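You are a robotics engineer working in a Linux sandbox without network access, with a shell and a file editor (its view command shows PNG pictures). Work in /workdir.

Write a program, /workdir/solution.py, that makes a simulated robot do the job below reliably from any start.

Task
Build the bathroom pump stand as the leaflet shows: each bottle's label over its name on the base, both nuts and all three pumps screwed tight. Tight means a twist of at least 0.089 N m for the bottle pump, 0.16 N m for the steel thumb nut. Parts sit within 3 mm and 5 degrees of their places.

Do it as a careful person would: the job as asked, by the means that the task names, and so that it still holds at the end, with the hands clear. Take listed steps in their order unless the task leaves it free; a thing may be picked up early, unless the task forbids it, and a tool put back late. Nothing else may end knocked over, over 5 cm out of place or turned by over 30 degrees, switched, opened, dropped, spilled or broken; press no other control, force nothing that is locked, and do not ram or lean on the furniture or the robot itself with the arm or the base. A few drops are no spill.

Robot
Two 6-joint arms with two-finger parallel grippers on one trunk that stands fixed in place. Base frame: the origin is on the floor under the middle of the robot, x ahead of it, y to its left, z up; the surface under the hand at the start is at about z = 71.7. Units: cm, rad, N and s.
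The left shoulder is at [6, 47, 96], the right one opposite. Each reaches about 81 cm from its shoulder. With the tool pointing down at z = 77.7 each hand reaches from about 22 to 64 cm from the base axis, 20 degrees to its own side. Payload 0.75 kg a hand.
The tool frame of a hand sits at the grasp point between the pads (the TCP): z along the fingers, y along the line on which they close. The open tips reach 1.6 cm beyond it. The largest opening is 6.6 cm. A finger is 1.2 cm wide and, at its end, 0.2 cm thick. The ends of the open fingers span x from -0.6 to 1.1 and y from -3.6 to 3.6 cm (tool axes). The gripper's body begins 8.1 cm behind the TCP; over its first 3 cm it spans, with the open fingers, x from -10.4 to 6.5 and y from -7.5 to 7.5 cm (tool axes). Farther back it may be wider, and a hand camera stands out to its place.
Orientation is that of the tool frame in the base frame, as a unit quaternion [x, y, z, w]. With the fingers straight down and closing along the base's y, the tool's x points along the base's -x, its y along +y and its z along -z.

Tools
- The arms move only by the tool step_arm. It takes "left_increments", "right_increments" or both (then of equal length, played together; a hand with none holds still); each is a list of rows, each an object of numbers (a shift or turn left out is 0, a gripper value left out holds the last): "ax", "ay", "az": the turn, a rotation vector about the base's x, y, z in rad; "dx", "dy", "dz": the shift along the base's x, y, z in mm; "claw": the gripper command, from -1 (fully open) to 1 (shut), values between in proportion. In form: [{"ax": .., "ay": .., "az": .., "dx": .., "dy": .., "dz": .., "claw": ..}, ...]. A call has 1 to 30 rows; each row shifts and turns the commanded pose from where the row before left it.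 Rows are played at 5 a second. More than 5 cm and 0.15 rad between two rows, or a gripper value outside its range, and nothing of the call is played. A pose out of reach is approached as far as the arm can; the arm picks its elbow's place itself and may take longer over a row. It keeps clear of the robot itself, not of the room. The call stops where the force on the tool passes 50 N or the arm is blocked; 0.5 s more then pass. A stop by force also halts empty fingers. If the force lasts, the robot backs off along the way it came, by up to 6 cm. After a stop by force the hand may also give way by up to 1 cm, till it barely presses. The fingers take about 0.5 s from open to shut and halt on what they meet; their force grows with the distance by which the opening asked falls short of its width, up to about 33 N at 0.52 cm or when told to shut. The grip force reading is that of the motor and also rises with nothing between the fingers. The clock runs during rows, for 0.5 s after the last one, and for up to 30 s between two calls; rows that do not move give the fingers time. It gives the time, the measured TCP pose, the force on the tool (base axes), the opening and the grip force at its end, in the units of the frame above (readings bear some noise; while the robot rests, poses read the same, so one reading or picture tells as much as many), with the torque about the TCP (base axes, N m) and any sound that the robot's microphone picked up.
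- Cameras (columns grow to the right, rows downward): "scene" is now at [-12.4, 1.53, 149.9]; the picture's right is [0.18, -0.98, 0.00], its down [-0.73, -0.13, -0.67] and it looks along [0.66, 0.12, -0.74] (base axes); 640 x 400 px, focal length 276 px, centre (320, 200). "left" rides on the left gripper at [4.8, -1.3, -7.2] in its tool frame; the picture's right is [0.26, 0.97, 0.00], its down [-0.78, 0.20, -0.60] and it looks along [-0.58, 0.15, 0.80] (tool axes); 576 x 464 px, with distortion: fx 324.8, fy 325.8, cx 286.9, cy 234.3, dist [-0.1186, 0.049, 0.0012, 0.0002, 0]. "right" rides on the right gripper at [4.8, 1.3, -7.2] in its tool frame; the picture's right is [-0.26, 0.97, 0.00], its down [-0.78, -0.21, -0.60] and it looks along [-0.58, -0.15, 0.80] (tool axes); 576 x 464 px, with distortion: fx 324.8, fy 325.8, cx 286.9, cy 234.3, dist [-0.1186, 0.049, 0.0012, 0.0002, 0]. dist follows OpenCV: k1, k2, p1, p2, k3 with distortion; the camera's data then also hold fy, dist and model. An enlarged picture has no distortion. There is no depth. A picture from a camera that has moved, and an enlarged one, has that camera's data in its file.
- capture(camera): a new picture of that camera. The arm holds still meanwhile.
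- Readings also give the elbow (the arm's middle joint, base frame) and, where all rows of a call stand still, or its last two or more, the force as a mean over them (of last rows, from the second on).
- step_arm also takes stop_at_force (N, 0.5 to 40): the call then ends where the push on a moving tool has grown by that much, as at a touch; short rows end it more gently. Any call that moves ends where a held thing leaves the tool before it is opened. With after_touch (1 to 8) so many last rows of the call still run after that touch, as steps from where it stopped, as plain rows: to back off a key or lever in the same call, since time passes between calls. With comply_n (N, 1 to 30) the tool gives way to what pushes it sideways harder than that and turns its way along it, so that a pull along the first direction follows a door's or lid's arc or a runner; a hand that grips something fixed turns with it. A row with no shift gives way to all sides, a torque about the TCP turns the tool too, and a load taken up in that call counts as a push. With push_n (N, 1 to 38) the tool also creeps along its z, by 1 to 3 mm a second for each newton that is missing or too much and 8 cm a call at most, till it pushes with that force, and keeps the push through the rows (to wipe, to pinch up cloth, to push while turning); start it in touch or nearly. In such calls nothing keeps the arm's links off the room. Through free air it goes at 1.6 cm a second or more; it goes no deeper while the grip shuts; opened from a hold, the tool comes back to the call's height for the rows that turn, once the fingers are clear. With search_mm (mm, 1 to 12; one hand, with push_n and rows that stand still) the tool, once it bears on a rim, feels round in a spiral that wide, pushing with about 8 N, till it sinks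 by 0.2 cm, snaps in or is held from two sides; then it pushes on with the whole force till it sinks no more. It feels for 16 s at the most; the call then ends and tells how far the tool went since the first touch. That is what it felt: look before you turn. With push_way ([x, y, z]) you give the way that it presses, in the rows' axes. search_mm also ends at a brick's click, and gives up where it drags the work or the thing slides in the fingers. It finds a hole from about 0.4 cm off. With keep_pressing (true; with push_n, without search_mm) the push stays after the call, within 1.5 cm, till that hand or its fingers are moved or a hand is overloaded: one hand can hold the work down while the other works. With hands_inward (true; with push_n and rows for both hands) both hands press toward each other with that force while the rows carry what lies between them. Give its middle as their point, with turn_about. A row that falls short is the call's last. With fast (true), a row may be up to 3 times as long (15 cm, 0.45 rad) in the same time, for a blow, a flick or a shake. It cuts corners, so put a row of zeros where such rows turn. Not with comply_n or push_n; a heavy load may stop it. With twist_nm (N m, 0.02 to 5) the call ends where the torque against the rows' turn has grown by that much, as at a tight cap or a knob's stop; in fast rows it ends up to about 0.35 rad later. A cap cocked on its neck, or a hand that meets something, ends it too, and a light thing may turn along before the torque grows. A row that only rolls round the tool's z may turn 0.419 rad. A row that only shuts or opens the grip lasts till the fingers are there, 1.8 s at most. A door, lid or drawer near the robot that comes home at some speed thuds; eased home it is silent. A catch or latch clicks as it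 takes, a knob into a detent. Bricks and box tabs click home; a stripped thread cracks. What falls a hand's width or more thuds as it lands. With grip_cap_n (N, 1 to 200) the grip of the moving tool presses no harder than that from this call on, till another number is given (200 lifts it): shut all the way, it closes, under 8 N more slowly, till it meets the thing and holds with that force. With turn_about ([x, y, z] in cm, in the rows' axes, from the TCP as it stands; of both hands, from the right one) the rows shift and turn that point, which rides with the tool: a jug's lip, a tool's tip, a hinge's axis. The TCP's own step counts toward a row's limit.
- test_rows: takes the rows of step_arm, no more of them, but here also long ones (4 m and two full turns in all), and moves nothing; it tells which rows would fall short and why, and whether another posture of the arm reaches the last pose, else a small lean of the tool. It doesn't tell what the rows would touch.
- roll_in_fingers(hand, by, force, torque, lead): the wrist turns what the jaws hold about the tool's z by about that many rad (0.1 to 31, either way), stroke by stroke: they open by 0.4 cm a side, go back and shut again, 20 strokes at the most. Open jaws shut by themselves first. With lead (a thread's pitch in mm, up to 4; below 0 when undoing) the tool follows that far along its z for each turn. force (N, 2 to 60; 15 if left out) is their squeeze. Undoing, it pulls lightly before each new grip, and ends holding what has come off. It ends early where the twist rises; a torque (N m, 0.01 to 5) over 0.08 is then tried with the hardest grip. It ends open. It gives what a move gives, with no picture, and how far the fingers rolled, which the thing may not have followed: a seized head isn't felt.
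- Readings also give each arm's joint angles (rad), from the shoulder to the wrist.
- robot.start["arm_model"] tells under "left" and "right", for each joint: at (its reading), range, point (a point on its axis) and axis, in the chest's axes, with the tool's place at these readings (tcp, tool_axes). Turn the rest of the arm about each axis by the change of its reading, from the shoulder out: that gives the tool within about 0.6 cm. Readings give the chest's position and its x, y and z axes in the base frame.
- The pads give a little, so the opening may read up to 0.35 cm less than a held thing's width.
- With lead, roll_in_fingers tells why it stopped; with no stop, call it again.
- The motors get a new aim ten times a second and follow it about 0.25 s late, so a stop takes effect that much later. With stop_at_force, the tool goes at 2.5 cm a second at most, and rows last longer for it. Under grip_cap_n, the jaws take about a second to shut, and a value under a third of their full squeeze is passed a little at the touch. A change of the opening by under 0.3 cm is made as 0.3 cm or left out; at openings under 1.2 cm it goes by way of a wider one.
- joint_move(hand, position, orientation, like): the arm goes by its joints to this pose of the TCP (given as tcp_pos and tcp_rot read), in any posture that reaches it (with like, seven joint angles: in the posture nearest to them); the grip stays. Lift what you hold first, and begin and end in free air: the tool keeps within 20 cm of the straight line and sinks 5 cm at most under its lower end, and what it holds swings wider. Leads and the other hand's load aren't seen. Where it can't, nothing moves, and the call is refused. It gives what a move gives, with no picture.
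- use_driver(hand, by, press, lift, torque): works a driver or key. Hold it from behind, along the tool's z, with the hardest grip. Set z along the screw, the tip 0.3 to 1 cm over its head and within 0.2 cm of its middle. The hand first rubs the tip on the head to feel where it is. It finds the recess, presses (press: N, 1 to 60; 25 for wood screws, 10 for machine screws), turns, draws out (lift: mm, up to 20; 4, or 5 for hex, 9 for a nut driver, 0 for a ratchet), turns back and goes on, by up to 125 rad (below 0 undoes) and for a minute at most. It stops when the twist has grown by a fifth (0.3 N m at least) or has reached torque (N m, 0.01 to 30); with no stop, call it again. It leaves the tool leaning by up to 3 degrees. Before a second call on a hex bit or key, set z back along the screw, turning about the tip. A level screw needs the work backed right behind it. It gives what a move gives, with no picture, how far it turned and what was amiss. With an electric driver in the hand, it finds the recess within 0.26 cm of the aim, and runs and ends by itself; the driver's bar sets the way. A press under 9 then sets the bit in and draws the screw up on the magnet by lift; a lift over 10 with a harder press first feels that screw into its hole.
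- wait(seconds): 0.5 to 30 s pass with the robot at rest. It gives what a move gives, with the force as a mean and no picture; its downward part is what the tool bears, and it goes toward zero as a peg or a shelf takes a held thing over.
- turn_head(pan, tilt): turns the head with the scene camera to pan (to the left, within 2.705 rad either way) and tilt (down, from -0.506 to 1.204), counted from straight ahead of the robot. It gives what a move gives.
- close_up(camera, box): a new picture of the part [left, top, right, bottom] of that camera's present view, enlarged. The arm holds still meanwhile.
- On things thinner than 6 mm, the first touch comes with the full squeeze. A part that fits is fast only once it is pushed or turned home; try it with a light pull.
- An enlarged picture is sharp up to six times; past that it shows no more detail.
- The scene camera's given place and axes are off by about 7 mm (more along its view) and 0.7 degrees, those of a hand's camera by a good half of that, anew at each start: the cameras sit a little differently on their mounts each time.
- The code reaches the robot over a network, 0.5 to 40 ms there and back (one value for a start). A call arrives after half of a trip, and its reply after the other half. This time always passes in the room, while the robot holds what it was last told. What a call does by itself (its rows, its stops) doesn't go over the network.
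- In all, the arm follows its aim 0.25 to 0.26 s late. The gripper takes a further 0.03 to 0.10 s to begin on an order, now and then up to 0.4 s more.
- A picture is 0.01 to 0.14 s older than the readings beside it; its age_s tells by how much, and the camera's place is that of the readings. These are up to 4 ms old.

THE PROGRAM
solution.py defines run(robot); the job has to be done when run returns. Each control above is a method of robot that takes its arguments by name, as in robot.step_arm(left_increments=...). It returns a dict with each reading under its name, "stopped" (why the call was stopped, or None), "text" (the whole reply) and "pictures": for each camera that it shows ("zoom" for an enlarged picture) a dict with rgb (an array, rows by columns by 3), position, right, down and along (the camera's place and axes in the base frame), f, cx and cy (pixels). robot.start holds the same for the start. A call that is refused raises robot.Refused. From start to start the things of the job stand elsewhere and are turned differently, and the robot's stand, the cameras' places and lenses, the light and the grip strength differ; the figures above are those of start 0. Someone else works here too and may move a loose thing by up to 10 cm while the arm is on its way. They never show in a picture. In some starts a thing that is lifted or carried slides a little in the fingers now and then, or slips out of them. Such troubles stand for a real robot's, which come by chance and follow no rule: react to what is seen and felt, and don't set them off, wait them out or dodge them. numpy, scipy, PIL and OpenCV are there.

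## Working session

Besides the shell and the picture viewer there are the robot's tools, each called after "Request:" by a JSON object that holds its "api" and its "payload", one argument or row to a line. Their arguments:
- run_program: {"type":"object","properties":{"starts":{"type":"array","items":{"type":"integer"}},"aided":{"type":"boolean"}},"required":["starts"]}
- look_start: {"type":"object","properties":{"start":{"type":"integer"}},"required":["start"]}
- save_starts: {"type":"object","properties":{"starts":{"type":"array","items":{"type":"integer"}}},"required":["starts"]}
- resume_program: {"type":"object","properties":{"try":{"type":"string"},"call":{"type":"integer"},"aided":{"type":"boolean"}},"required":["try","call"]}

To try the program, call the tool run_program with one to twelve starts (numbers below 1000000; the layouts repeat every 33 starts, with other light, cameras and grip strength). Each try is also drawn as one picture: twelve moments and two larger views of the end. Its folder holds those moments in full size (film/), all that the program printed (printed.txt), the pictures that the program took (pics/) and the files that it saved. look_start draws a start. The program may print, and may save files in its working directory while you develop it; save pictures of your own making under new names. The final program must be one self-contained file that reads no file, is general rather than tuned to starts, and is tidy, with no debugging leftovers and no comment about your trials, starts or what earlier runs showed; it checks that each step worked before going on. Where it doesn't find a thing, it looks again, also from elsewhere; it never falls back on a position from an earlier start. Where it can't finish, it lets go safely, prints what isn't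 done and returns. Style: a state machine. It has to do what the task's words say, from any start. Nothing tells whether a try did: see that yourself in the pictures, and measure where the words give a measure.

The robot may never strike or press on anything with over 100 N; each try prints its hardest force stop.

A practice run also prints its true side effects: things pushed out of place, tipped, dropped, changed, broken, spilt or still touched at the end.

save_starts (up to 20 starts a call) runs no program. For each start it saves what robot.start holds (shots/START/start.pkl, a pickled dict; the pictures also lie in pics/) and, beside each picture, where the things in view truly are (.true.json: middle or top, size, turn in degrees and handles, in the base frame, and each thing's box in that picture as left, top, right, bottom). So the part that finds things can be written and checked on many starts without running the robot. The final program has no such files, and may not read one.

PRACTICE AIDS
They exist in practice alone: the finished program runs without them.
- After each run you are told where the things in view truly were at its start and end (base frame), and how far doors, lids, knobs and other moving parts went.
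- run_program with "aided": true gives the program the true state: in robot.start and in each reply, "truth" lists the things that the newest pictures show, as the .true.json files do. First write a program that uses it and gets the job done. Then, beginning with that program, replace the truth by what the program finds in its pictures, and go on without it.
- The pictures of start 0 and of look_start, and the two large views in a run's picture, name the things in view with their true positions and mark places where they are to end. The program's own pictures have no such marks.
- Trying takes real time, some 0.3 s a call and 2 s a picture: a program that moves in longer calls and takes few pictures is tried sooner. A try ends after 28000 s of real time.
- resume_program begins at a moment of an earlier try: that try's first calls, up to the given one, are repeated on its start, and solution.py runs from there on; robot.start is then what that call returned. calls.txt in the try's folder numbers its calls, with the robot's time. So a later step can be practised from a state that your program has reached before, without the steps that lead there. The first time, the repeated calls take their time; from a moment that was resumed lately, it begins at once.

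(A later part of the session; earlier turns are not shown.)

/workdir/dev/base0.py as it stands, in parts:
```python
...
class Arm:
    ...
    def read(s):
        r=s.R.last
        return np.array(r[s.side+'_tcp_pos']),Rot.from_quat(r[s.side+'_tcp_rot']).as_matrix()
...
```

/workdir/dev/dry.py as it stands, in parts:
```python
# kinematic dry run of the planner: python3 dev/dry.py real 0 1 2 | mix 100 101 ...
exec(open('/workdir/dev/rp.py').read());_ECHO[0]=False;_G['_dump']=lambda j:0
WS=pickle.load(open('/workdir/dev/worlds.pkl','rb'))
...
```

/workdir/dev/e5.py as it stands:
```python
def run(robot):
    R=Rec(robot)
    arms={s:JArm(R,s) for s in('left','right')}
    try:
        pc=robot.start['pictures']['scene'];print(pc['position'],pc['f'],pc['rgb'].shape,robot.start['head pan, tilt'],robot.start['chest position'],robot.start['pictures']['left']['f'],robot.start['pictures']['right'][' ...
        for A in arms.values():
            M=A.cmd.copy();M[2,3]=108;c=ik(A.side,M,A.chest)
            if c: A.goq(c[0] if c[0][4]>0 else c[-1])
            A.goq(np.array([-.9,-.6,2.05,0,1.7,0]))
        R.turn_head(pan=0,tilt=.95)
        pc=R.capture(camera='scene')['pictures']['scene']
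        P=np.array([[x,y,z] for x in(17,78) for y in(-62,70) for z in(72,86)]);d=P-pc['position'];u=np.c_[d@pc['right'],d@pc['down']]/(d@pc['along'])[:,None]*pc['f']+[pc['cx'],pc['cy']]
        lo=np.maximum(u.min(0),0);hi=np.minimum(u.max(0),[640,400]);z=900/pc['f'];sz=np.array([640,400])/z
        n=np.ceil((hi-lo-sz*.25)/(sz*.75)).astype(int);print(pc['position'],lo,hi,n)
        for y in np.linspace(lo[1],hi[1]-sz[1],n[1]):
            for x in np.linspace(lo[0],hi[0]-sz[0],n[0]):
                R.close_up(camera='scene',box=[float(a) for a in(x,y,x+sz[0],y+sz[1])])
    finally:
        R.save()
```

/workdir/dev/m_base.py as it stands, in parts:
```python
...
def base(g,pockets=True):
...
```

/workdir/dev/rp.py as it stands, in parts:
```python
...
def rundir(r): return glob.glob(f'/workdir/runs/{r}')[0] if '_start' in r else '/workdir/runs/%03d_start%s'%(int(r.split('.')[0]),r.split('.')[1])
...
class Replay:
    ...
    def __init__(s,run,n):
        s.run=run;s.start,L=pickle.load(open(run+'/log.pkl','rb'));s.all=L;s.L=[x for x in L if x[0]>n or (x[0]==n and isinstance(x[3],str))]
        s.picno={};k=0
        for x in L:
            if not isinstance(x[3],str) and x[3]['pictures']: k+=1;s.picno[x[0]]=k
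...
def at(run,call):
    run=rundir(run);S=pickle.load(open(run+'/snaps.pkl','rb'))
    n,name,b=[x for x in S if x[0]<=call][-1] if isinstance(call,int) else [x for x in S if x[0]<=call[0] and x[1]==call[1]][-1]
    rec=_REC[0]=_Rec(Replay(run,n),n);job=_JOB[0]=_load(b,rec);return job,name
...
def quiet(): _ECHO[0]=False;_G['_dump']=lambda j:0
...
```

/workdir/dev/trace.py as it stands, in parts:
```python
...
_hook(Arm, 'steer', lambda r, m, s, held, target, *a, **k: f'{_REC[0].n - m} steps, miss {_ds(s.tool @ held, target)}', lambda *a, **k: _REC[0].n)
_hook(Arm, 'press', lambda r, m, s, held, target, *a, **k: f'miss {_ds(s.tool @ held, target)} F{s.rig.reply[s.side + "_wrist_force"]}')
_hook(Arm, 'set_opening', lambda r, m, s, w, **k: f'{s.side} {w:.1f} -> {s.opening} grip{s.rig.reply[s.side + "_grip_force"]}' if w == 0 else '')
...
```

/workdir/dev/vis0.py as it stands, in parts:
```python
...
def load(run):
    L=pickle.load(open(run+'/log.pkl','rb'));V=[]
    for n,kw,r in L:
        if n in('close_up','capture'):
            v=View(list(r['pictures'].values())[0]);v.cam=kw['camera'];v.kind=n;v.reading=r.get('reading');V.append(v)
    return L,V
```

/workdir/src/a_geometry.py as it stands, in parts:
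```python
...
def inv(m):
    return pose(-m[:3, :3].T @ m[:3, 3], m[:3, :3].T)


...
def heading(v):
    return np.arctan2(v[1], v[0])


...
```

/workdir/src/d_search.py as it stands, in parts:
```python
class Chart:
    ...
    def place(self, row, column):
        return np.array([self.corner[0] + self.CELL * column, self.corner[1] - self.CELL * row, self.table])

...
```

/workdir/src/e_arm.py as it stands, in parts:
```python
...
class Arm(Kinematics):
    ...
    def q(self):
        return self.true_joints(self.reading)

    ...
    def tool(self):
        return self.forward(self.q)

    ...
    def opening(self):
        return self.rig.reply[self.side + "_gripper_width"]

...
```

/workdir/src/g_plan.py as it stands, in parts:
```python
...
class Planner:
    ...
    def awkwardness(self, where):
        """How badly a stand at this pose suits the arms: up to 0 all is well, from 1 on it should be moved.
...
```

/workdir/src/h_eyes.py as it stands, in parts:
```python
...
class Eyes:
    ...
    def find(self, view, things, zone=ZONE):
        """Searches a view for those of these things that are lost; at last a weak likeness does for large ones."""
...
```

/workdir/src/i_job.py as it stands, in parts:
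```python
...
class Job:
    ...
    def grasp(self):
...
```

```bash
cd /workdir && cat src/g_plan.py
```

```text
# ---------------------------------------------------------------------------------------------
# Planning grasps and ways
# ---------------------------------------------------------------------------------------------

FREE, TIGHT = 2.0, 0.15
PARK = np.array([-0.9, -0.6, 2.05, 0.0, 1.7, 0.0])
TIP_CORNERS = np.c_[box_corners((-0.15, -0.65, 1.0), (0.87, 0.65, 1.6)), np.ones(8)]
PALM_CORNERS = np.c_[PALM.corners, np.ones(32)]
# The play that the joints need for aiming a part at the stand.
STAND_PLAY = np.array([0.05, 0.07, 0.15, 0.05, 0.05, 0.08, 0.03])
# How far a thing is lifted straight up to come free of the stand.
DRAW = {"bottle": 3.0, "plate": 3.2, "nut": 1.6, "pump": 11.3, "holder": 0.8}

# A grasp: the tool's pose in the thing's frame, the width between the pads, and if it suits the stand.
Grasp = collections.namedtuple("Grasp", "tool width cost mounts", defaults=(0.0, True))
Load = collections.namedtuple("Load", "thing grasp body origin")
# A visit takes or leaves a thing at a pose. Its two ways are shifts that lead out to free air.
Visit = collections.namedtuple("Visit", "arm grasp where slot opening empty_way loaded_way cost")


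def pinches(point, width, depth, closings, leans, cost=0.0, pad=PAD_X, cant=0.0):
    """Grasps round a point, closing across the thing's z and leaning about the line of closing."""
    return [Grasp(pose(point) @ turn_z(2 * PI * k / closings) @ turn_x(cant) @ turn_y(PI + lean)
                  @ shift(-pad, 0, -depth), width, cost + 0.8 * abs(lean) + 12 * abs(cant))
            for k in range(closings) for lean in sorted({s * rad(a) for a in leans for s in (-1, 1)})]


@functools.lru_cache(None)
def grasps_of(name):
    """The grasps of a kind of thing in which the fingers touch it with their pads alone."""
    if name == "bottle":
        found = (pinches((0, 0, 10.2), 2 * BOTTLE_HALF, 0.7, 4, (0, 20, 45, 65, 90))
                 + pinches((0, 0, 12.6), 2 * NECK_RADIUS, 1.0, 24, (0, 20, 40, 55), 0.6))
        found += [grasp._replace(mounts=False) for z, cost in ((6, 1), (2.5, 2))
                  for grasp in pinches((0, 0, z), 2 * BOTTLE_HALF, 0.7, 4, (45, 65, 90, 115, 135), cost)]
    elif name == "plate":
        found = [grasp for x in (0, -3.1, 3.1, -6, 6, -9, 9, -11.5, 11.5) for cant in (0, -0.13, 0.13, -0.26, 0.26)
                 for grasp in pinches((x, 0, 0.25), 4.8, 1.1 - 1.4 * abs(cant), 2, (0, 15, 30, 42),
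                                      0.4 * abs(x) + max(abs(x) - 6, 0), cant=cant)]
        found += [grasp for x in (0, -3.1, 3.1) for grasp in pinches((x, 0, 0.4), 4.8, 1.37, 2, (0,), 4 + abs(x))]
    elif name == "holder":
        found = [grasp for x in (0, -2, 2, -4, 4) for cant in (0, -0.15, 0.15)
                 for grasp in pinches((x, 0, 10.3), 5.0, 0.7 - 2.5 * abs(cant), 2, (0, 15, 30, 45), 0.6 * abs(x), cant=cant)]
        found += [grasp for x in (-10.65, 10.65) for grasp in pinches((x, 0, 5), 5.0, 0.7, 2, (60, 90, 120), 2)
                  if grasp.tool[0, 2] * x < 0]
    elif name == "base":
        found = [grasp for x in (0, -1, 1, -2, 2)
                 for grasp in pinches((x, 0, 1.7), 5.4, 0.9, 2, (0, 5, 10, 20), 0.3 * abs(x))]
        found += [grasp for x in (-POST_X, POST_X) for grasp in pinches((x, 0, 10.8), 1.18, 1.0, 24, (0, 20, 35))]
    elif name == "nut":
        found = (pinches((0, 0, 0.9), 2 * NUT_RADIUS, 1.0, 24, (0,), pad=0)
                 + pinches((0, 0, 0.95), 2 * NUT_RADIUS, 1.1, 24, (20, 40, 55), 0.3))
        found += [grasp._replace(mounts=False) for grasp in pinches((0, 0, 0.6), 2 * NUT_RADIUS, 1.2, 12, (140, 180))]
    else:
        found = pinches((0, 0, 0.8), 2 * COLLAR_RADIUS, 1.0, 24, (105, 120, 140), -1)
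        for z, width, cost in ((-1.25, 1.12, 1), (-4.5, 0.44, 3), (-8, 0.44, 4)):
            found += pinches((0, 0, z), width, 1.0, 24, (40, 65, 90, 115, 140), cost)
        found += [Grasp(turn @ shift(1.15, 0, 0.8) @ turn_y(-PI / 2) @ turn_z(s * PI / 2) @ shift(-PAD_X, 0, -1.2),
                        COLLAR_TOP, 3.5) for turn in turned(EYE, 2 * PI, PI / 12) for s in (-1, 1)]
        found = [grasp._replace(mounts=False) for grasp in found]
        found += pinches((0, 0, 0.8), 2 * COLLAR_RADIUS, 1.0, 24, (30, 45, 60, 75, 90), -0.4)
    body = KINDS[name].shape.solid
    return [g for g in found if fingers_solid(round(g.width + 0.5, 1)).at(g.tool).gap(body, 0.3) > 0.12]


class Planner:
    def __init__(self, arms, world):
        self.arms, self.world = arms, world

    def room(self, arm, q, opening, obstacles, limit=FREE, load=None, floor=None):
        """The least room round the hand, the forearm and the load, up to a limit."""
        parts = list(zip(arm.parts(q, opening), (0, 0.6, 0.8)))
        if load:
            parts.append((load.body.at(arm.forward(q) @ inv(load.grasp.tool)), 0))
        for part, margin in parts:
            height = part.low[2] - margin - (self.world.table if floor is None else floor)
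            limit = min(limit, height if height < TIGHT else max(1, height - 1))
            for obstacle in obstacles:
                limit = min(limit, part.gap(obstacle, max(limit, 0) + margin + 0.01) - margin)
        return limit

    def _walk(self, arm, tool, offsets, opening, obstacles, floor, least, carried):
        """Yields for one shift of the hand after another its room, and if all is free there, till it is barred."""
        joints = arm.inverse(np.array([pose(offset) @ tool for offset in offsets]))
        for offset, q, usable in zip(offsets, joints, arm.passable(joints) & (arm.slack(joints).min(1) > least - 0.12)):
            room = free = self.room(arm, q, opening, obstacles, floor=floor) if usable else -np.inf
            if room < least:
                return
            if carried:
                solid = carried[0].at(pose(offset))
                gaps = np.array([solid.gap(obstacle, FREE) for obstacle in obstacles])
                if (gaps < carried[1]).any():
                    return
                free = min(room, gaps.min(), solid.low[2] - floor - 1)
            yield room, free >= FREE

    def way_out(self, arm, tool, opening, obstacles, floor, least=TIGHT, lift=0.0, carried=None):
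        """The shifts that lead the hand up by lift and on to free air, with their cost; or None.

        carried is the solid in the hand, with the gap that it has to keep from each obstacle.
        """
        setting = opening, obstacles, floor, least
        rise = spaced((0, 0, 0), UP * lift, 0.4 if lift < 1 else 1.2)
        rooms = [room for room, _ in self._walk(arm, tool, rise, *setting, carried if lift < 1 else None)]
        if len(rooms) < len(rise):
            return None
        back, home = -tool[:3, 2], unit((arm.shoulder - tool[:3, 3]) * (1, 1, 0))
        directions = [(0, UP), (0.3, back)] if carried else [(0, back), (0.3, UP)]
        directions.append((0.5, unit(UP + 0.5 * home)))
        if carried or least < 0:
            level = [turn_z(angle)[:3, :3] @ home for angle in rad([0, 30, -30, 60, -60, 90, -90, 135, -135, 180])]
            directions += [(0.8, way) for way in level] + [(1.0, unit(way + 0.7 * UP)) for way in level]
        best = None
        for extra, direction in directions:
            offsets = rise[-1] + np.outer((0.5, 1, 1.6, 2.3, *np.arange(3, 24, 1.3)), direction)
            tightest = min(rooms)
            for offset, (room, free) in zip(offsets, self._walk(arm, tool, offsets, *setting, carried)):
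                tightest = min(tightest, room)
                cost = extra + 3 * max(0, 1 - tightest) ** 2 + 0.02 * norm(offset)
                if best and cost > best[1] - 0.1:
                    break
                if free:
                    best = ([rise[-1], offset] if lift else [offset]), cost
                    break
        return best

    def visit(self, arm, thing, grasp, where, slot=None, bold=False):
        """How the arm gets to and from the thing at this pose, or None. Bold, it may nudge small parts."""
        tool, solid = where @ grasp.tool, self.world.body(thing).at(where)
        small = [t for t in self.world.nuts + self.world.pumps if bold and t.slot is None]
        others, floor = self.world.solids(thing, *small), min(self.world.table, solid.low[2])
        q, least = arm.inverse(tool), 0 if bold else TIGHT
        openings = [min(FULL_OPENING, grasp.width + play) for play in (2.2, 1.4, 0.8)]
        rooms = [self.room(arm, q, opening, others + [solid], floor=floor) for opening in openings]
        opening = openings[int(np.argmax(rooms))]
        empty = max(rooms) >= least and self.way_out(arm, tool, opening, others + [solid], floor, least)
        if not empty:
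            return None
        if thing is self.world.base:
            return Visit(arm, grasp, where, slot, opening, empty[0], [], empty[1])
        if self.world.on_stand(where):
            lifts, gaps = [DRAW[thing.kind.name]], 0.6
        else:
            lifts, gaps = [0.8, 0], np.array([solid.gap(other, 0.5) for other in others]) - (0.3 if bold else 0.06)
        for extra, lift in enumerate(lifts):
            loaded = self.way_out(arm, tool, grasp.width, others, floor, least, lift, (solid, gaps))
            if loaded:
                return Visit(arm, grasp, where, slot, opening, empty[0], loaded[0], empty[1] + loaded[1] + extra)
        return None

    def strains(self, poses, grasps, lift):
        """For each pose, and each grasp by each arm, the strain of being there and a little above."""
        tools, widths, costs, mounts = (np.array(column) for column in zip(*grasps))
        result = np.full((len(poses), len(self.arms), len(grasps)), np.inf)
        for row, where in zip(result, poses):
            placed = where @ tools
            tips = (placed[:, 2] @ TIP_CORNERS.T).min(1) - np.abs(placed[:, 2, 1]) * widths / 2
            fits = np.minimum(tips, (placed[:, 2] @ PALM_CORNERS.T).min(1) - 0.6) > self.world.table - 0.1
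            play = STAND_PLAY if self.world.on_stand(where) else 0.03
            if self.world.on_stand(where):
                fits &= mounts
            both = np.array([placed[fits], shift(z=lift) @ placed[fits]])
            for cells, arm in zip(row, self.arms):
                cells[fits] = arm.strain(arm.inverse(both), play).max(0) + costs[fits]
        return result.reshape(len(poses), -1)

    def can_take(self, thing):
        grasps = grasps_of(thing.kind.name)
        strains = self.strains([thing.pose], grasps, 0.8)[0]
        hands = list(itertools.product(self.arms, grasps))
        return any(self.visit(hands[k][0], thing, hands[k][1], thing.pose) for k in strains.argsort() if strains[k] < 20)

    def blockers(self, thing):
        """The loose things that have to go before this one can be taken, the nearest first."""
        movable = self.world.loose + [self.world.holder]
        gaps = {t: thing.solid.gap(t.solid, 18) for t in movable if t.solid and t is not thing}
        result = sorted((t for t in gaps if gaps[t] < 18), key=lambda t: (t is not self.world.holder, -gaps[t]))
        for spared in [None] + result:
            with self.world.supposing(gone=[t for t in result if t is not spared]):
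                free = self.can_take(thing)
            if free:
                result = [t for t in result if t is not spared]
            elif spared is None:
                return []
        return sorted(result, key=gaps.get)

    def route(self, thing, bearer=None, aside=None, bold=False):
        """The first two visits of the easiest way to bring a thing to its slot, or None.

        It may be put down and taken anew twice on its way. bearer is the arm that already holds
        it. With aside it first has to go to a place on the table that this function accepts.
        """
        grasps = grasps_of(thing.kind.name) + ([bearer.load.grasp] if bearer else [])
        stops = functools.partial(Stops, self, thing, grasps, bold)
        slots, extra = self.world.slots(thing)
        origin = stops([thing.pose], [0], 0.8)
        goal = stops([self.world.base.pose @ slot for slot in slots], extra, DRAW[thing.kind.name] + 1, slots)
        if bearer:
            origin.begin_in(bearer)
        visits = None if aside else cheapest_visits([origin, goal])
        if visits or not (bearer or bold or self.can_take(thing)):
            return visits
        spots, extra = self.world.spots(thing, bearer.load.origin if bearer else thing.pose)
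        if not spots:
            return None
        table = stops(spots, extra, 3.0)
        if not aside:
            return cheapest_visits([origin, table, goal]) or cheapest_visits([origin, table, table, goal])
        for _ in range(40):
            visits = cheapest_visits([origin, table, goal]) or cheapest_visits([origin, table])
            if not visits or aside(visits[1].where):
                return visits
            table.shun(visits[1].where)
        return None

    def awkwardness(self, where):
        """How badly a stand at this pose suits the arms: up to 0 all is well, from 1 on it should be moved.

        The plate needs room beside the robot's deck, and each thread an arm that reaches it from above.
        A stand that points at an arm and ends just out of its reach leaves no table for handing parts over.
        """
        wrists = put(where, [(x, 0, 16 + HAND_LENGTH) for x in (-POST_X, *self.world.pockets, POST_X)])
        reaches = np.array([norm(wrists - arm.shoulder, axis=1) for arm in self.arms])
        near = self.world.deck.high[0] + 2.3 - put(where, PLATE.solid.corners)[:, 0].min()
        far = (reaches.min(0).max() - 57.5) / 2.2
        in_the_way = max(min(3.2 - abs(reach.max() - 75.3), np.ptp(reach) - 20) for reach in reaches)
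        return max(near, far, in_the_way)

    def slide(self):
        """The two visits that shift the empty base over free table to where it suits the arms better, or None.

        Held by its middle pocket it can go any way; held by a post it can only be drawn lengthwise.
        """
        base, others, steps = self.world.base, self.world.solids(self.world.base), range(-8, 9)
        gaps, present = [base.solid.gap(other, 2.5) - 0.1 for other in others], self.awkwardness(base.pose)

        def berth(move):
            return base.pose @ shift(*move[:2]) @ turn_z(move[2] / POST_X)

        def is_free(move):
            solids = [BASE.solid.at(berth(share * move)) for share in (1, 0.75, 0.5, 0.25)]
            return all(solid.gap(other, 2.5) > gap for solid in solids for other, gap in zip(others, gaps))

        for by_post in (False, True):
            moves = np.array(list(itertools.product(steps, *([[0], [0]] if by_post else [steps, range(-6, 7, 2)]))))
            costs = norm(moves, axis=1) + [10 * (max(-0.5, self.awkwardness(berth(move))) - present) for move in moves]
            best = list(itertools.islice((k for k in costs.argsort() if costs[k] < -2 and is_free(moves[k])), 40))
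            if best:
                grasps = [grasp for grasp in grasps_of("base") if (grasp.width < 2) == by_post]
                stops = functools.partial(Stops, self, base, grasps, False, lift=3.0)
                visits = cheapest_visits([stops([base.pose], [0]), stops(list(map(berth, moves[best])), costs[best])])
                if visits:
                    return visits
        return None

    def escape(self, arm):
        """The shifts that lead from where the hand is to free air without getting tighter, or None."""
        tool, load = arm.tool, arm.load
        others = self.world.solids(load and load.thing)
        least = min(-0.1, self.room(arm, arm.q, arm.opening, others) - 0.2)
        lift, carried = 0, None
        if load:
            where = tool @ inv(load.grasp.tool)
            solid = load.body.at(where)
            carried = solid, np.array([solid.gap(other, 0.5) for other in others]) - 0.2
            if self.world.on_stand(where):
                seat = self.world.base.pose @ self.world.slots(load.thing)[0][0]
                lift = max(1, seat[2, 3] + DRAW[load.thing.kind.name] - where[2, 3])
        found = self.way_out(arm, tool, arm.opening, others, self.world.table, least, lift, carried)
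        return found and found[0]

    def travel(self, arm, goal, margin=4.0):
        """Joint angles, from the arm's own to the goal, between which it can glide, or None."""
        obstacles, opening = self.world.solids(arm.load and arm.load.thing), arm.opening
        ends = [arm.q, goal]
        places = [arm.forward(q)[:3, 3] for q in ends]
        rooms = [self.room(arm, q, opening, obstacles, margin, arm.load) - 0.4 for q in ends]

        def roomy(q):
            place = arm.forward(q)[:3, 3]
            need = min(margin, *(room + 0.12 * norm(place - end) for room, end in zip(rooms, places)))
            return self.room(arm, q, opening, obstacles, need, arm.load) >= need

        vias = [arm.solve(shift(z=z) @ arm.forward(q)) for q in ends for z in (4, 10)]
        for q, share in itertools.product(ends + [np.mean(ends, 0)], (0.2, 0.5, 1)):
            vias.append(q + share * (np.array([0, -0.45, 1.7, 0, 0, 0]) - q) * (0, 1, 1, 0, 0, 0))
        vias += [np.r_[q[0], -0.45, 1.7, 0, 1.5, q[5] / 2] for q in ends]
        scatter = np.random.default_rng(0).normal(size=(90, 6)) * np.outer(np.linspace(0.05, 0.3, 90), (1, 1, 1, 2, 2, 2))
        nodes, least = list(ends), np.minimum(arm.slack(arm.q), 0) - 0.05

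        @functools.lru_cache(None)
        def open_between(a, b):
            path = arm.sweep(nodes[a], nodes[b], 2.0, 0.12)[:-1]
            return all((arm.slack(q) > least).all() and roomy(q) for k in (0, 2, 1, 3) for q in path[k::4])

        for batch in (vias, np.vstack([q + scatter for q in ends])):
            nodes += [q for q in batch if q is not None and (arm.slack(q) > 0).all() and roomy(q)]
            scaled = np.array(nodes) * (1.5, 1.5, 1, 0.6, 0.6, 0.5)
            path = shortest_open_path(0.3 + norm(scaled[:, None] - scaled, axis=2), open_between)
            if path:
                return [nodes[k] for k in path]
        return None

    def stroke(self, thing, thread, turns, rise):
        """The best grip from above for one of these clockwise turns of a mounted thing, or None.

        Gives a visit, and the least and the most turn that the hand can make from it.
        """
        angles, options, opening = np.arange(-59, 60) * 0.1, [], thread.width + 1.4
        swings = np.array([nudged(thing.pose, np.r_[0, 0, 0, -angle * UP]) for angle in angles])
        for arm, closing, lean in itertools.product(self.arms, thread.closings, rad([0, -7, 7, -14, 14, -22, 22])):
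            tool = shift(z=thread.height - 1) @ turn_z(closing) @ turn_y(PI + lean) @ shift(-PAD_X, 0, -1)
            joints = arm.inverse(swings @ tool)
            strain = np.maximum(arm.strain(joints), arm.strain(arm.inverse(shift(z=rise) @ swings @ tool)))
            if np.isfinite(strain[59]):
                barred = ~np.isfinite(strain) | ~(np.abs(joints - joints[59])[:, 5] < np.abs(angles) + 0.5)
                span = [way * 0.1 * (np.argmax(np.r_[barred[59::way], True]) - 1) for way in (-1, 1)]
                for turn, angle in zip(turns, np.clip(turns, *span)):
                    cost = (25 * abs(lean) + abs(turn - angle) + 0.1 * abs(turn) + strain[59 + int(5 * angle)]
                            + 0.5 * norm(arm.q[:3] - joints[59, :3]))
                    if abs(angle) >= min(0.45, abs(turn)):
                        options.append((cost, arm, Grasp(tool, thread.width), angle, span))
        for _, arm, grasp, angle, span in sorted(options, key=lambda option: option[0])[:12]:
            ways = [self.way_out(arm, swings[k] @ grasp.tool, opening, obstacles, self.world.table)
                    for k, obstacles in ((59, self.world.solids()), (59 + int(10 * angle), self.world.solids(thing)))]
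            if all(ways):
                return Visit(arm, grasp, thing.pose, thing.slot, opening, ways[0][0], [rise * UP], 0), span
        return None

    def viewpoint(self, arm, points, distance, others, wish, margin=3.0):
        """Joint angles from which the hand's camera sees these points well, or None.

        wish gives a cost for each direction toward the camera and each posture.
        """
        middle = points.mean(0)
        sights = np.array([pose(middle) @ turn_z(azimuth) @ turn_y(PI + tilt) @ shift(z=-distance * farther)
                           for farther in (1, 1.3, 1.7) for tilt in rad([14, 30, 46, 60, 70])
                           for azimuth in np.arange(12) * PI / 6 + 6 * tilt])
        eyes = sights[:, :3, 3]
        rolls = np.array([roll @ turn_x(-0.31) @ inv(arm.camera_mount) for roll in turned(EYE, 2 * PI, PI / 8)])
        joints = arm.inverse(sights[:, None] @ rolls)
        moves = np.abs(joints - arm.q) @ (0.3, 0.3, 0.3, 0.15, 0.15, 0.12)
        costs = (0.5 * arm.strain(joints) + np.nan_to_num(moves + wish(unit(eyes - middle)[:, None], joints))
                 + 2.5 * (norm(eyes - middle, axis=1, keepdims=True) / distance - 1))
        obstacles, tested = self.world.solids(), set()
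        for _ in range(600):
            row, column = np.unravel_index(costs.argmin(), costs.shape)
            if costs[row, column] > 30:
                break
            if row not in tested:
                tested.add(row)
                hidden = np.any([solid.hides(points, eyes[row]) for solid in others], 0).mean()
                costs[row] += 6 * hidden if hidden < 0.85 else np.inf
            elif self.room(arm, joints[row, column], arm.opening, obstacles, margin) < margin:
                costs[row, column] = np.inf
            else:
                return joints[row, column]
        return None


class Stops:
    """Poses at which a thing may be taken or left, with a cost for each pose (row) and each hand (column).

    A hand is an arm with a grasp. The costs begin as guesses and are put right as visits are tried.
    """

    def __init__(self, planner, thing, grasps, bold, poses, extra, lift, slots=None):
        self.planner, self.thing, self.bold, self.poses, self.slots = planner, thing, bold, np.array(poses), slots
        self.hands, self.visits = list(itertools.product(planner.arms, grasps)), {}
        self.sides = np.array([arm.sign for arm, _ in self.hands])
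        self.costs = planner.strains(poses, grasps, lift) + np.c_[extra]

    def begin_in(self, bearer):
        self.costs[0] = [0 if arm is bearer and grasp is bearer.load.grasp else np.inf for arm, grasp in self.hands]
        self.visits[0, self.costs.argmin()] = None

    def try_visit(self, row, column):
        """Plans one visit. If it is hard, that arm's other visits to the same spot of table get dearer."""
        arm, grasp = self.hands[column]
        visit = self.planner.visit(arm, self.thing, grasp, self.poses[row], self.slots and self.slots[row], self.bold)
        self.visits[row, column] = visit
        self.costs[row, column] += 0.7 * visit.cost - 0.5 if visit else np.inf
        near = norm(self.poses[:, :2, 3] - self.poses[row, :2, 3], axis=1) < 3
        if not (self.slots or near.all()):
            self.costs[np.ix_(near, self.sides == arm.sign)] += 0.04 * min(visit.cost, 2) if visit else 0.08

    def shun(self, where):
        """Bars this pose, and makes those like it dearer."""
        apart = norm((self.poses - where) * (8, 8, 8, 1), axis=(1, 2))
        self.costs += np.c_[np.where(apart > 0, 1.5 * np.exp(-apart / 10), np.inf)]


def cheapest_visits(stages):
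    """The first two visits of the cheapest chain that leads through one of each of these stops, or None."""
    links = [np.flatnonzero(np.isfinite(before.costs).any(0) & np.isfinite(after.costs).any(0))
             for before, after in zip(stages, stages[1:])]
    patience = 5000 if stages[0].bold else 1500
    for _ in range(patience if all(map(len, links)) else 0):
        chain = cheapest_chain(stages, links)
        untried = [(stops, row, column) for stops, row, column in chain if (row, column) not in stops.visits]
        if not untried:
            return [stops.visits[row, column] for stops, row, column in chain[:2]] or None
        stops, row, column = min(untried, key=lambda entry: len(entry[0].poses))
        stops.try_visit(row, column)
    return None


def cheapest_chain(stages, links):
    """Picks a row at each of the stops, and from the columns of each link one that leads to the next.

    Gives (stops, row, column) for both ends of each link, or nothing if every chain is barred.
    """
    totals, choices = np.zeros(len(stages[0].poses)), []
    for before, after, columns in zip(stages, stages[1:], links):
        leaving = totals[:, None] + before.costs[:, columns]
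        arriving = leaving.min(0) + after.costs[:, columns]
        totals = arriving.min(1)
        choices.append((before, after, columns, leaving, arriving))
    row, chain = totals.argmin(), []
    if not np.isfinite(totals[row]):
        return []
    for before, after, columns, leaving, arriving in reversed(choices):
        k = arriving[row].argmin()
        source = leaving[:, k].argmin()
        chain = [(before, source, columns[k]), (after, row, columns[k])] + chain
        row = source
    return chain


def shortest_open_path(lengths, is_open):
    """The shortest chain of open links from node 0 to node 1, or None."""
    for _ in range(900):
        totals, before = dijkstra(lengths, indices=0, return_predecessors=True)
        if np.isinf(totals[1]):
            break
        path = [1]
        while path[0]:
            path.insert(0, before[path[0]])
        shut = next((link for link in sorted(zip(path, path[1:]), key=min) if not is_open(*link)), None)
        if not shut:
            return path
        lengths[shut] = np.inf
    return None
```

```bash
cd /workdir && sed -n 150,362p src/e_arm.py
```

```text
    @property
    def holds(self):
        return self.load is not None and self.opening > max(0.06, 0.6 * self.load.grasp.width - 0.15)

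    @staticmethod
    def command_for(goal, step):
        """The command that brings the joints to rest at this reading, at the end of this step."""
        weight = weight_on_joints(goal)
        lead = np.sign(step) * (np.abs(step) > 2e-4) * (FRICTION + FRICTION_BY_WEIGHT * np.abs(weight))
        return goal - SAG * weight + lead

    def forget_command(self, push=(0, 0, 0)):
        """Takes the command from the readings, after the robot has set it by itself while pushing this way."""
        self.goal = self.reading
        self.aim = self.command_for(self.goal, np.linalg.lstsq(self.jacobian(self.goal), np.r_[push, 0, 0, 0])[0])

    def take_stock(self):
        """With nothing touching the hand, learns from where the joints rest where the command stands."""
        lag, self.goal = self.goal - self.reading, self.reading
        distance = norm(self.jacobian(self.goal)[:3] @ lag)
        self.aim = self.aim - lag / max(1.0, distance / 1.6)
        if distance > 2.4:
            raise Mishap("the hand is held back")

    def rows(self, path, fast=False):
        rows, (longest, widest) = [], (14.0, 0.43) if fast else (4.7, 0.14)
        for q in path:
            goal = self.reading_for(q)
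            aim = self.command_for(goal, goal - self.goal)
            change = difference(self.nominal(aim), self.nominal(self.aim))
            count = int(max(norm(change[:3]) / longest, norm(change[3:]) / widest)) + 1
            tools = [self.nominal(a) for a in np.linspace(self.aim, aim, count + 1)]
            for before, after in zip(tools, tools[1:]):
                numbers = difference(after, before) * (10, 10, 10, 1, 1, 1)
                rows.append(dict(zip(("dx", "dy", "dz", "ax", "ay", "az"), numbers.tolist())))
            self.goal, self.aim = goal, aim
        return rows

    def play(self, rows, **options):
        for first in range(0, len(rows), 30):
            reply = self.rig.call("step_arm", **{self.side + "_increments": rows[first:first + 30]}, **options)
            if reply["stopped"] or "out of reach" in reply["text"]:
                self.forget_command()
                if reply["stopped"] or len(rows) > 1:
                    raise Mishap(reply["stopped"] or "out of reach")

    def follow(self, path, free=True, fast=False, rest=1, **options):
        """Runs through a list of true joint angles; free tells that nothing touches the hand."""
        if fast:
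            options["fast"] = True
        self.play(self.rows(path, fast) + [{"dx": 0.0}] * rest, **options)
        if free:
            self.take_stock()

    def sweep(self, a, b, length=4.0, angle=0.13):
        """Joint angles from a (left out) to b, so close that the tool moves little between them."""
        tools = [self.forward(q) for q in np.linspace(a, b, 5)]
        changes = np.array([difference(m, n) for m, n in zip(tools, tools[1:])])
        count = int(4 * max(norm(changes[:, :3], axis=1).max() / length, norm(changes[:, 3:], axis=1).max() / angle))
        return list(np.linspace(a, b, count + 2)[1:])

    def glide(self, postures):
        """Moves swiftly through these postures, easing off at each."""
        path = []
        for a, b in zip(postures, postures[1:]):
            count = len(self.sweep(a, b, 6.0 if self.load else 8.0, 0.28 if self.load else 0.38)) + 2
            pace = np.minimum(np.minimum(np.arange(count), np.arange(count)[::-1]) + 1, 3)
            path += list(a + np.outer(np.cumsum(pace) / pace.sum(), b - a))
        self.follow(path, fast=True)

    def passable(self, path):
        """Tells for each posture of a path whether it follows smoothly, and strains no joint's range anew."""
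        smooth = np.abs(np.diff(path, axis=0, prepend=path[:1])).max(1) < 0.5
        return smooth & (self.slack(path) > np.minimum(self.slack(path[0]), 0) - 0.025).all(1)

    def line(self, a, b, length=1.0):
        """Joint angles that take the tool straight from pose a (left out) to b."""
        change = difference(b, a)
        count = int(max(norm(change[:3]) / length, norm(change[3:]) / 0.1)) + 1
        path = self.inverse(np.array([nudged(a, change * k / count) for k in range(count + 1)]))
        if not self.passable(path).all():
            raise Mishap("the arm has no straight way to its aim")
        return list(path[1:])

    def fine_step(self, q, held, target, leeway):
        """Joint angles near q that bring the frame held in the hand to its target.

        The waist and the elbow stick and slip, so they are left out where the leeway (a nudge)
        allows it.
        """
        for joints in ([3, 4], [3, 4, 5], [1, 3, 4], [1, 3, 4, 5], [0, 1, 3, 4, 5], list(range(6))):
            result = q.copy()
            for _ in range(3):
                tool = self.forward(result)
                slope = self.jacobian(result)
                slope[:3] += np.cross(slope[3:].T, tool[:3, :3] @ held[:3, 3]).T
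                miss = difference(target, tool @ held)
                result[joints] += np.linalg.lstsq(slope[:, joints] / leeway[:, None], miss / leeway)[0]
            if (np.abs(difference(target, self.forward(result) @ held)) < leeway).all():
                break
        if np.abs(result - q).max() > 0.5:
            raise Mishap("the arm has no way to its aim")
        return result

    def steer(self, held, target, leeway, tolerance, tries):
        """In free air, corrects the arm till the held frame is sideways within the tolerance; gives its miss."""
        miss, stalled = difference(target, self.tool @ held), 0.0
        for _ in range(tries):
            if norm(miss[:2]) < tolerance and (np.abs(miss[2:]) < leeway[2:]).all():
                break
            step = self.fine_step(self.q, held, target, leeway) - self.q
            step[4] *= 0.5 if abs(step[4]) < 0.006 else 1
            self.follow(self.sweep(self.q, self.q + step, 1.2))
            miss = difference(target, self.tool @ held)
            stalled += miss[:3]
            if norm(stalled) > 2.4:
                raise Mishap("the hand is held back")
        return miss

    def press(self, held, target, leeway, length=0.4):
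        """Leads the held frame toward a target that it may not get to; gives where it got."""
        start = self.true_joints(self.goal)
        self.follow(self.sweep(start, self.fine_step(start, held, target, leeway), length), free=False)
        return self.tool @ held

    def bear_down(self, depth):
        """Presses straight down, by leading each joint as far as it would give way to such a force."""
        start = self.true_joints(self.goal)
        rise = self.jacobian(start)[2]
        self.follow(self.sweep(start, start - depth * SAG * rise / (SAG @ rise ** 2), 0.4), free=False)

    def relax(self):
        """Stops pressing, so that the hand won't jump when it lets go."""
        self.goal = self.reading
        self.follow([self.q], free=False, rest=0)

    def set_opening(self, width, **options):
        self.play([{"claw": float(np.clip(1 - 2 * width / FULL_OPENING, -1, 1))}], **options)

    def twist(self, held, angle):
        """Turns the held frame clockwise about its z axis; gives the torque that then acts against it."""
        q = self.true_joints(self.goal)
        start = self.forward(q) @ held
        targets = np.array([start @ turn_z(-step) for step in np.linspace(0, angle, int(abs(angle) / 0.41) + 2)[1:]])
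        path = self.inverse(targets @ inv(held))
        if not (self.slack(path) > -0.07).all():
            raise Mishap("the hand can't turn that far")
        if abs(held[2, 2]) > 0.998:
            leeway = np.array([0.01, 0.01, 0.1, 0.06, 0.06, 0.01])
            path = [self.fine_step(np.r_[q[:3], exact[3:]], held, target, leeway) for exact, target in zip(path, targets)]
        self.follow(path, free=False, fast=True, rest=0)
        return -np.dot(self.rig.reply[self.side + "_wrist_torque"], self.tool_reading(self.rig.reply)[:3, 2])

    def feel_idling(self):
        """In free air, learns the torque that the wrist reads from its own friction."""
        way = max((1, -1), key=lambda w: self.slack(self.q + (0, 0, 0, 0, 0, 0.4 * w * self.sign))[5:].min())
        self.idle_torque = np.mean([abs(self.twist(turn_x(PI), way * angle)) for angle in [0.1] * 4 + [-0.1] * 4])

    def parts(self, q, opening):
        """The solids of fingers, palm and forearm."""
        _, elbow, _, tool = self.frames(q)
        return [fingers_solid(round(opening, 1)).at(tool), PALM.at(tool), FOREARM_SOLID.at(elbow)]


class Rig:
    """The robot, its last readings and its two arms."""

    def __init__(self, robot):
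        self.robot, self.reply = robot, robot.start
        self.arms = [Arm(self, "left"), Arm(self, "right")]

    def call(self, name, **arguments):
        reply = getattr(self.robot, name)(**arguments)
        if "left_tcp_pos" in reply:
            self.reply = reply
        return reply


class Calibration:
    """Finds the errors of both arms, and the base's pose, from hand-camera sights of the base."""

    BASE_SPREAD = np.array([1.5, 1.5, 1.5, 0.03])
    SIGHT_FLOOR = np.diag(np.square([0.03, 0.03, 0.03, 0.0015, 0.0015, 0.0015]))

    def __init__(self, arms, base):
        self.arms, self.first_base, self.base = list(arms), base, base
        self.sights, self.state = [], np.zeros(4 + 2 * len(ERROR_SPREAD))

    def sight(self, arm, reading, view, fit):
        """A fit as the base's pose in the camera, with the matrix that weighs its error."""
        axes = np.kron(np.eye(2), fit.pose[:3, :3])
        covariance = 4 * np.linalg.inv(axes.T @ fit.information @ axes + 0.1 * np.eye(6)) + self.SIGHT_FLOOR
        weight = np.linalg.cholesky(np.linalg.inv(covariance)).T
        return arm, reading, inv(view.camera) @ fit.pose, weight

    def _adopt(self, state):
        x, y, z, yaw = state[:4] * self.BASE_SPREAD
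        self.state, self.base = state, nudged(self.first_base, np.array([x, y, z, 0, 0, yaw]))
        for arm, errors in zip(self.arms, state[4:].reshape(2, -1)):
            arm.set_errors(errors * ERROR_SPREAD)

    def misfits(self):
        return np.array([weight @ to_vector(inv(arm.camera(arm.true_joints(reading)) @ seen) @ self.base)
                         for arm, reading, seen, weight in self.sights])

    def update(self):
        def residuals(state):
            self._adopt(state)
            misfits = self.misfits()
            return np.r_[(misfits / (1 + (misfits ** 2).sum(1, keepdims=True) / 16) ** 0.4).ravel(), state]

        self._adopt(least_squares(residuals, self.state, method="lm", xtol=1e-4, ftol=1e-4).x)
```

```bash
cd /workdir && cat > dev/s_1.py <<'E'
exec(open('/workdir/dev/rp.py').read());quiet()
np.set_printoptions(precision=2,suppress=True,linewidth=200)
for r in sys.argv[1:]:
    run=rundir(r);S=pickle.load(open(run+'/snaps.pkl','rb'));st,L=pickle.load(open(run+'/log.pkl','rb'))
    for i,(n,name,b) in enumerate(S):
        if name!='SHOVE': continue
        job,_=at(r,(n,'SHOVE'));W=job.world;p=job.pick;m=S[i+1][0]
        d=inv(W.base.pose)@job.place.where
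        print(r,n,p.arm.side,'w',p.grasp.width,'at',p.grasp.tool[:3,3],'z',p.grasp.tool[:3,2],'move',d[:2,3],round(np.degrees(heading(d[:3,0])),1),'to',job.place.where[:2,3],'aw',round(job.planner.awkwardness(W.base.pose),2),round(job.planner.awkwardness(job.place.where),2))
        on=False
        for x in L:
            if n<x[0]<=m+(2 if S[i+1][1]=='RECOVER' else 0) and x[1]=='step_arm' and not isinstance(x[3],str):
                rows=x[2].get(p.arm.side+'_increments')
                if not rows: continue
                if rows[0].get('claw')==1: on=True
                if on:
                    s=p.arm.side;R=x[3];print('   ',x[0],len(rows),np.array([sum(q.get(k,0) for q in rows) for k in('dx','dy','dz')])/10,np.array(R[s+'_tcp_pos']),np.array(R[s+'_wrist_force']),R[s+'_gripper_width'],R['text'][R['text'].find('head pan'):][25:160].replace('\n',' '))
E
python3 dev/s_1.py 50.192 50.93 50.114 50.124 50.190 50.136
```

```text
50.192 128 left w 5.4 at [-0.27  0.    2.63] z [-0.09  0.   -1.  ] move [1. 8.] -19.8 to [38.12  2.21] aw 3.17 -0.47
    138 1 [0. 0. 0.] [45.35  7.17 75.  ] [ 2.2 -2.   2.6] 5.29 .948]
    139 4 [ 0.38 -0.34  3.18] [44.86  7.67 74.99] [  6.8  -7.  -15.7] 5.29 .948]
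    140 6 [-7.1  -4.33  1.12] [39.93  5.69 75.06] [ 25.4 -21.6 -22. ] 5.33 .948]
    141 1 [0. 0. 0.] [38.19  3.16 77.73] [ 1.3 -1.4 -4.5] 6.53 .948]
    142 20 [-23.59  56.69  30.46] [ 15.31  59.13 110.11] [3.6 4.  4.7] 6.53 .948]
50.93 99 left w 5.4 at [-0.27  0.    2.63] z [-0.09  0.   -1.  ] move [2. 8.] -19.8 to [37.62  2.98] aw 3.19 -0.46
    107 1 [0. 0. 0.] [45.41  6.97 75.01] [-2.8  2.3  0.9] 5.31 48]
    108 4 [ 0.5  -0.13  2.96] [45.01  7.37 75.  ] [ 17.  -17.1 -15.8] 5.31 48]
    109 6 [-7.82 -3.51  1.11] [37.99  4.78 74.88] [ 21.4 -25.7 -25.2] 5.31 48]
    110 4 [-0.09 -1.01  0.1 ] [37.16  3.62 74.91] [ 14.8 -20.5 -24.3] 5.31 48]
    111 1 [-0.52  0.15 -0.88] [37.01  3.56 74.9 ] [ 13.8 -15.6 -20.3] 5.31 48]
    112 1 [0. 0. 0.] [37.2   2.75 76.88] [ 1.9 -3.1 -5.8] 6.59 48]
    113 6 [ 0.26 -0.4   8.61] [37.35  1.94 85.26] [-0.9  0.5 -5.6] 6.59 48]
    114 17 [-22.22  58.4   21.8 ] [ 15.84  59.79 109.55] [3.3 2.2 3.3] 6.59 48]
50.114 109 left w 1.18 at [-11.95   0.    11.8 ] z [-0.  0. -1.] move [-7.  0.] -0.0 to [30.13 13.01] aw 3.43 -0.87
    117 1 [0. 0. 0.] [33.07 10.11 83.21] [ 1.5 -2.5  5. ] 1.15 49]
    118 4 [ 0.47 -0.56  3.03] [32.88 10.33 83.87] [  3.7  -5.7 -12.4] 1.15 49]
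    119 6 [ 4.62 -5.35 -0.07] [37.34  4.82 84.64] [-12.6  15.4  -5.4] 1.15 49]
    120 5 [-0.16 -0.27 -1.6 ] [37.73  4.32 83.69] [-6.8  9.1 -1.7] 1.15 49]
    121 1 [ 0.33 -0.34  1.2 ] [37.73  4.33 83.73] [-7.3  9.8 -8.5] 1.15 49]
    122 1 [0. 0. 0.] [38.01  4.   84.04] [ 5.5 -6.8 -4.1] 3.37 49]
    123 6 [ 0.35 -0.4   6.99] [38.44  3.57 90.55] [ 0.4 -1.4 -4.5] 3.37 49]
    124 16 [-22.56  57.32  14.84] [ 16.4   60.35 107.63] [5.3 1.8 4. ] 3.37 49]
50.124 98 left w 5.4 at [0.27 0.   2.63] z [ 0.09  0.   -1.  ] move [3. 1.] -9.9 to [36.56  4.33] aw 2.2 -0.65
    106 1 [0. 0. 0.] [37.92  7.39 73.87] [-7.7  8.8  6.2] 5.28 .951]
    107 4 [0.22 0.14 2.58] [37.5   7.79 73.94] [ 12.1 -13.7 -17.4] 5.28 .951]
    108 6 [-1.32 -3.36  0.41] [36.38  4.71 75.67] [-11.3  14.2  -4.3] 5.28 .951]
    109 6 [ 0.06  0.2  -2.01] [36.28  4.75 73.88] [-12.   14.5  -2. ] 5.28 .951]
    110 1 [ 0.05 -0.07  0.77] [36.2   4.87 73.95] [-9.2  9.7 -7.6] 5.28 .951]
    111 1 [0. 0. 0.] [36.42  4.5  74.24] [-2.1  2.3 -4.4] 6.6 .951]
    112 6 [ 0.91 -0.1   6.94] [37.32  4.08 80.85] [-1.6  0.3 -5.9] 6.6 .951]
    113 20 [-21.27  56.96  24.89] [ 17.04  60.38 108.14] [4.7 3.8 4.1] 6.6 .951]
50.190 110 left w 5.4 at [-0.27  0.    2.63] z [-0.09  0.   -1.  ] move [0. 0.] -19.8 to [37.89  7.21] aw 2.19 -0.77
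    119 1 [0. 0. 0.] [38.19  7.86 73.75] [-0.2  0.3  3.9] 5.3 51]
    120 4 [ 0.11 -0.24  2.74] [37.78  8.29 73.85] [ 11.2 -15.2 -17.5] 5.3 51]
    121 5 [ 0.61 -0.32  1.37] [37.95  8.1  74.73] [ 11.1 -14.5 -18.4] 5.3 51]
    122 4 [-0.02 -0.15 -2.26] [38.39  7.55 74.53] [-0.7  0.5 -5.4] 5.3 51]
    123 1 [ 0.3  -0.51  1.55] [38.42  7.53 74.53] [  4.8  -6.  -14.2] 5.3 51]
    124 1 [0. 0. 0.] [38.68  7.19 75.48] [ 2.6 -4.  -6.4] 6.6 51]
    125 6 [-0.21 -1.04  7.5 ] [38.83  6.39 82.77] [ 0.8  0.6 -6.6] 6.6 51]
    126 20 [-22.2   54.85  23.32] [ 17.05  60.2  108.21] [4.3 3.7 5.4] 6.6 51]
50.136 93 left w 5.4 at [-0.27  0.    2.63] z [-0.09  0.   -1.  ] move [6. 4.] 9.9 to [31.67 14.91] aw 1.8 -0.66
    104 1 [0. 0. 0.] [33.54  7.55 74.18] [-1.6  0.9 -0.8] 5.29 .948]
    105 4 [-0.02  0.06  1.97] [33.2   8.07 74.32] [  7.3 -12.5 -16.4] 5.29 .948]
    106 6 [-1.57  6.66  0.93] [31.48 14.62 75.79] [  8.7 -10.4 -21.6] 5.29 .948]
    107 6 [-0.23 -0.12 -2.52] [31.78 14.22 74.71] [ 1.5 -0.8 -6.2] 5.29 .948]
    108 1 [ 0.41 -0.43  1.1 ] [31.91 14.12 74.68] [  5.8  -6.7 -15.3] 5.29 .948]
    109 1 [0. 0. 0.] [32.03 13.99 75.3 ] [-0.5  0.2 -5.8] 6.59 .948]
    110 6 [0.82 0.17 6.89] [32.75 13.77 82.21] [ 0.1 -1.9 -6.8] 6.59 .948]
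    111 18 [-17.32  48.05  24.69] [ 16.71  61.21 108.28] [4.2 3.9 3.6] 6.59 .948]
```

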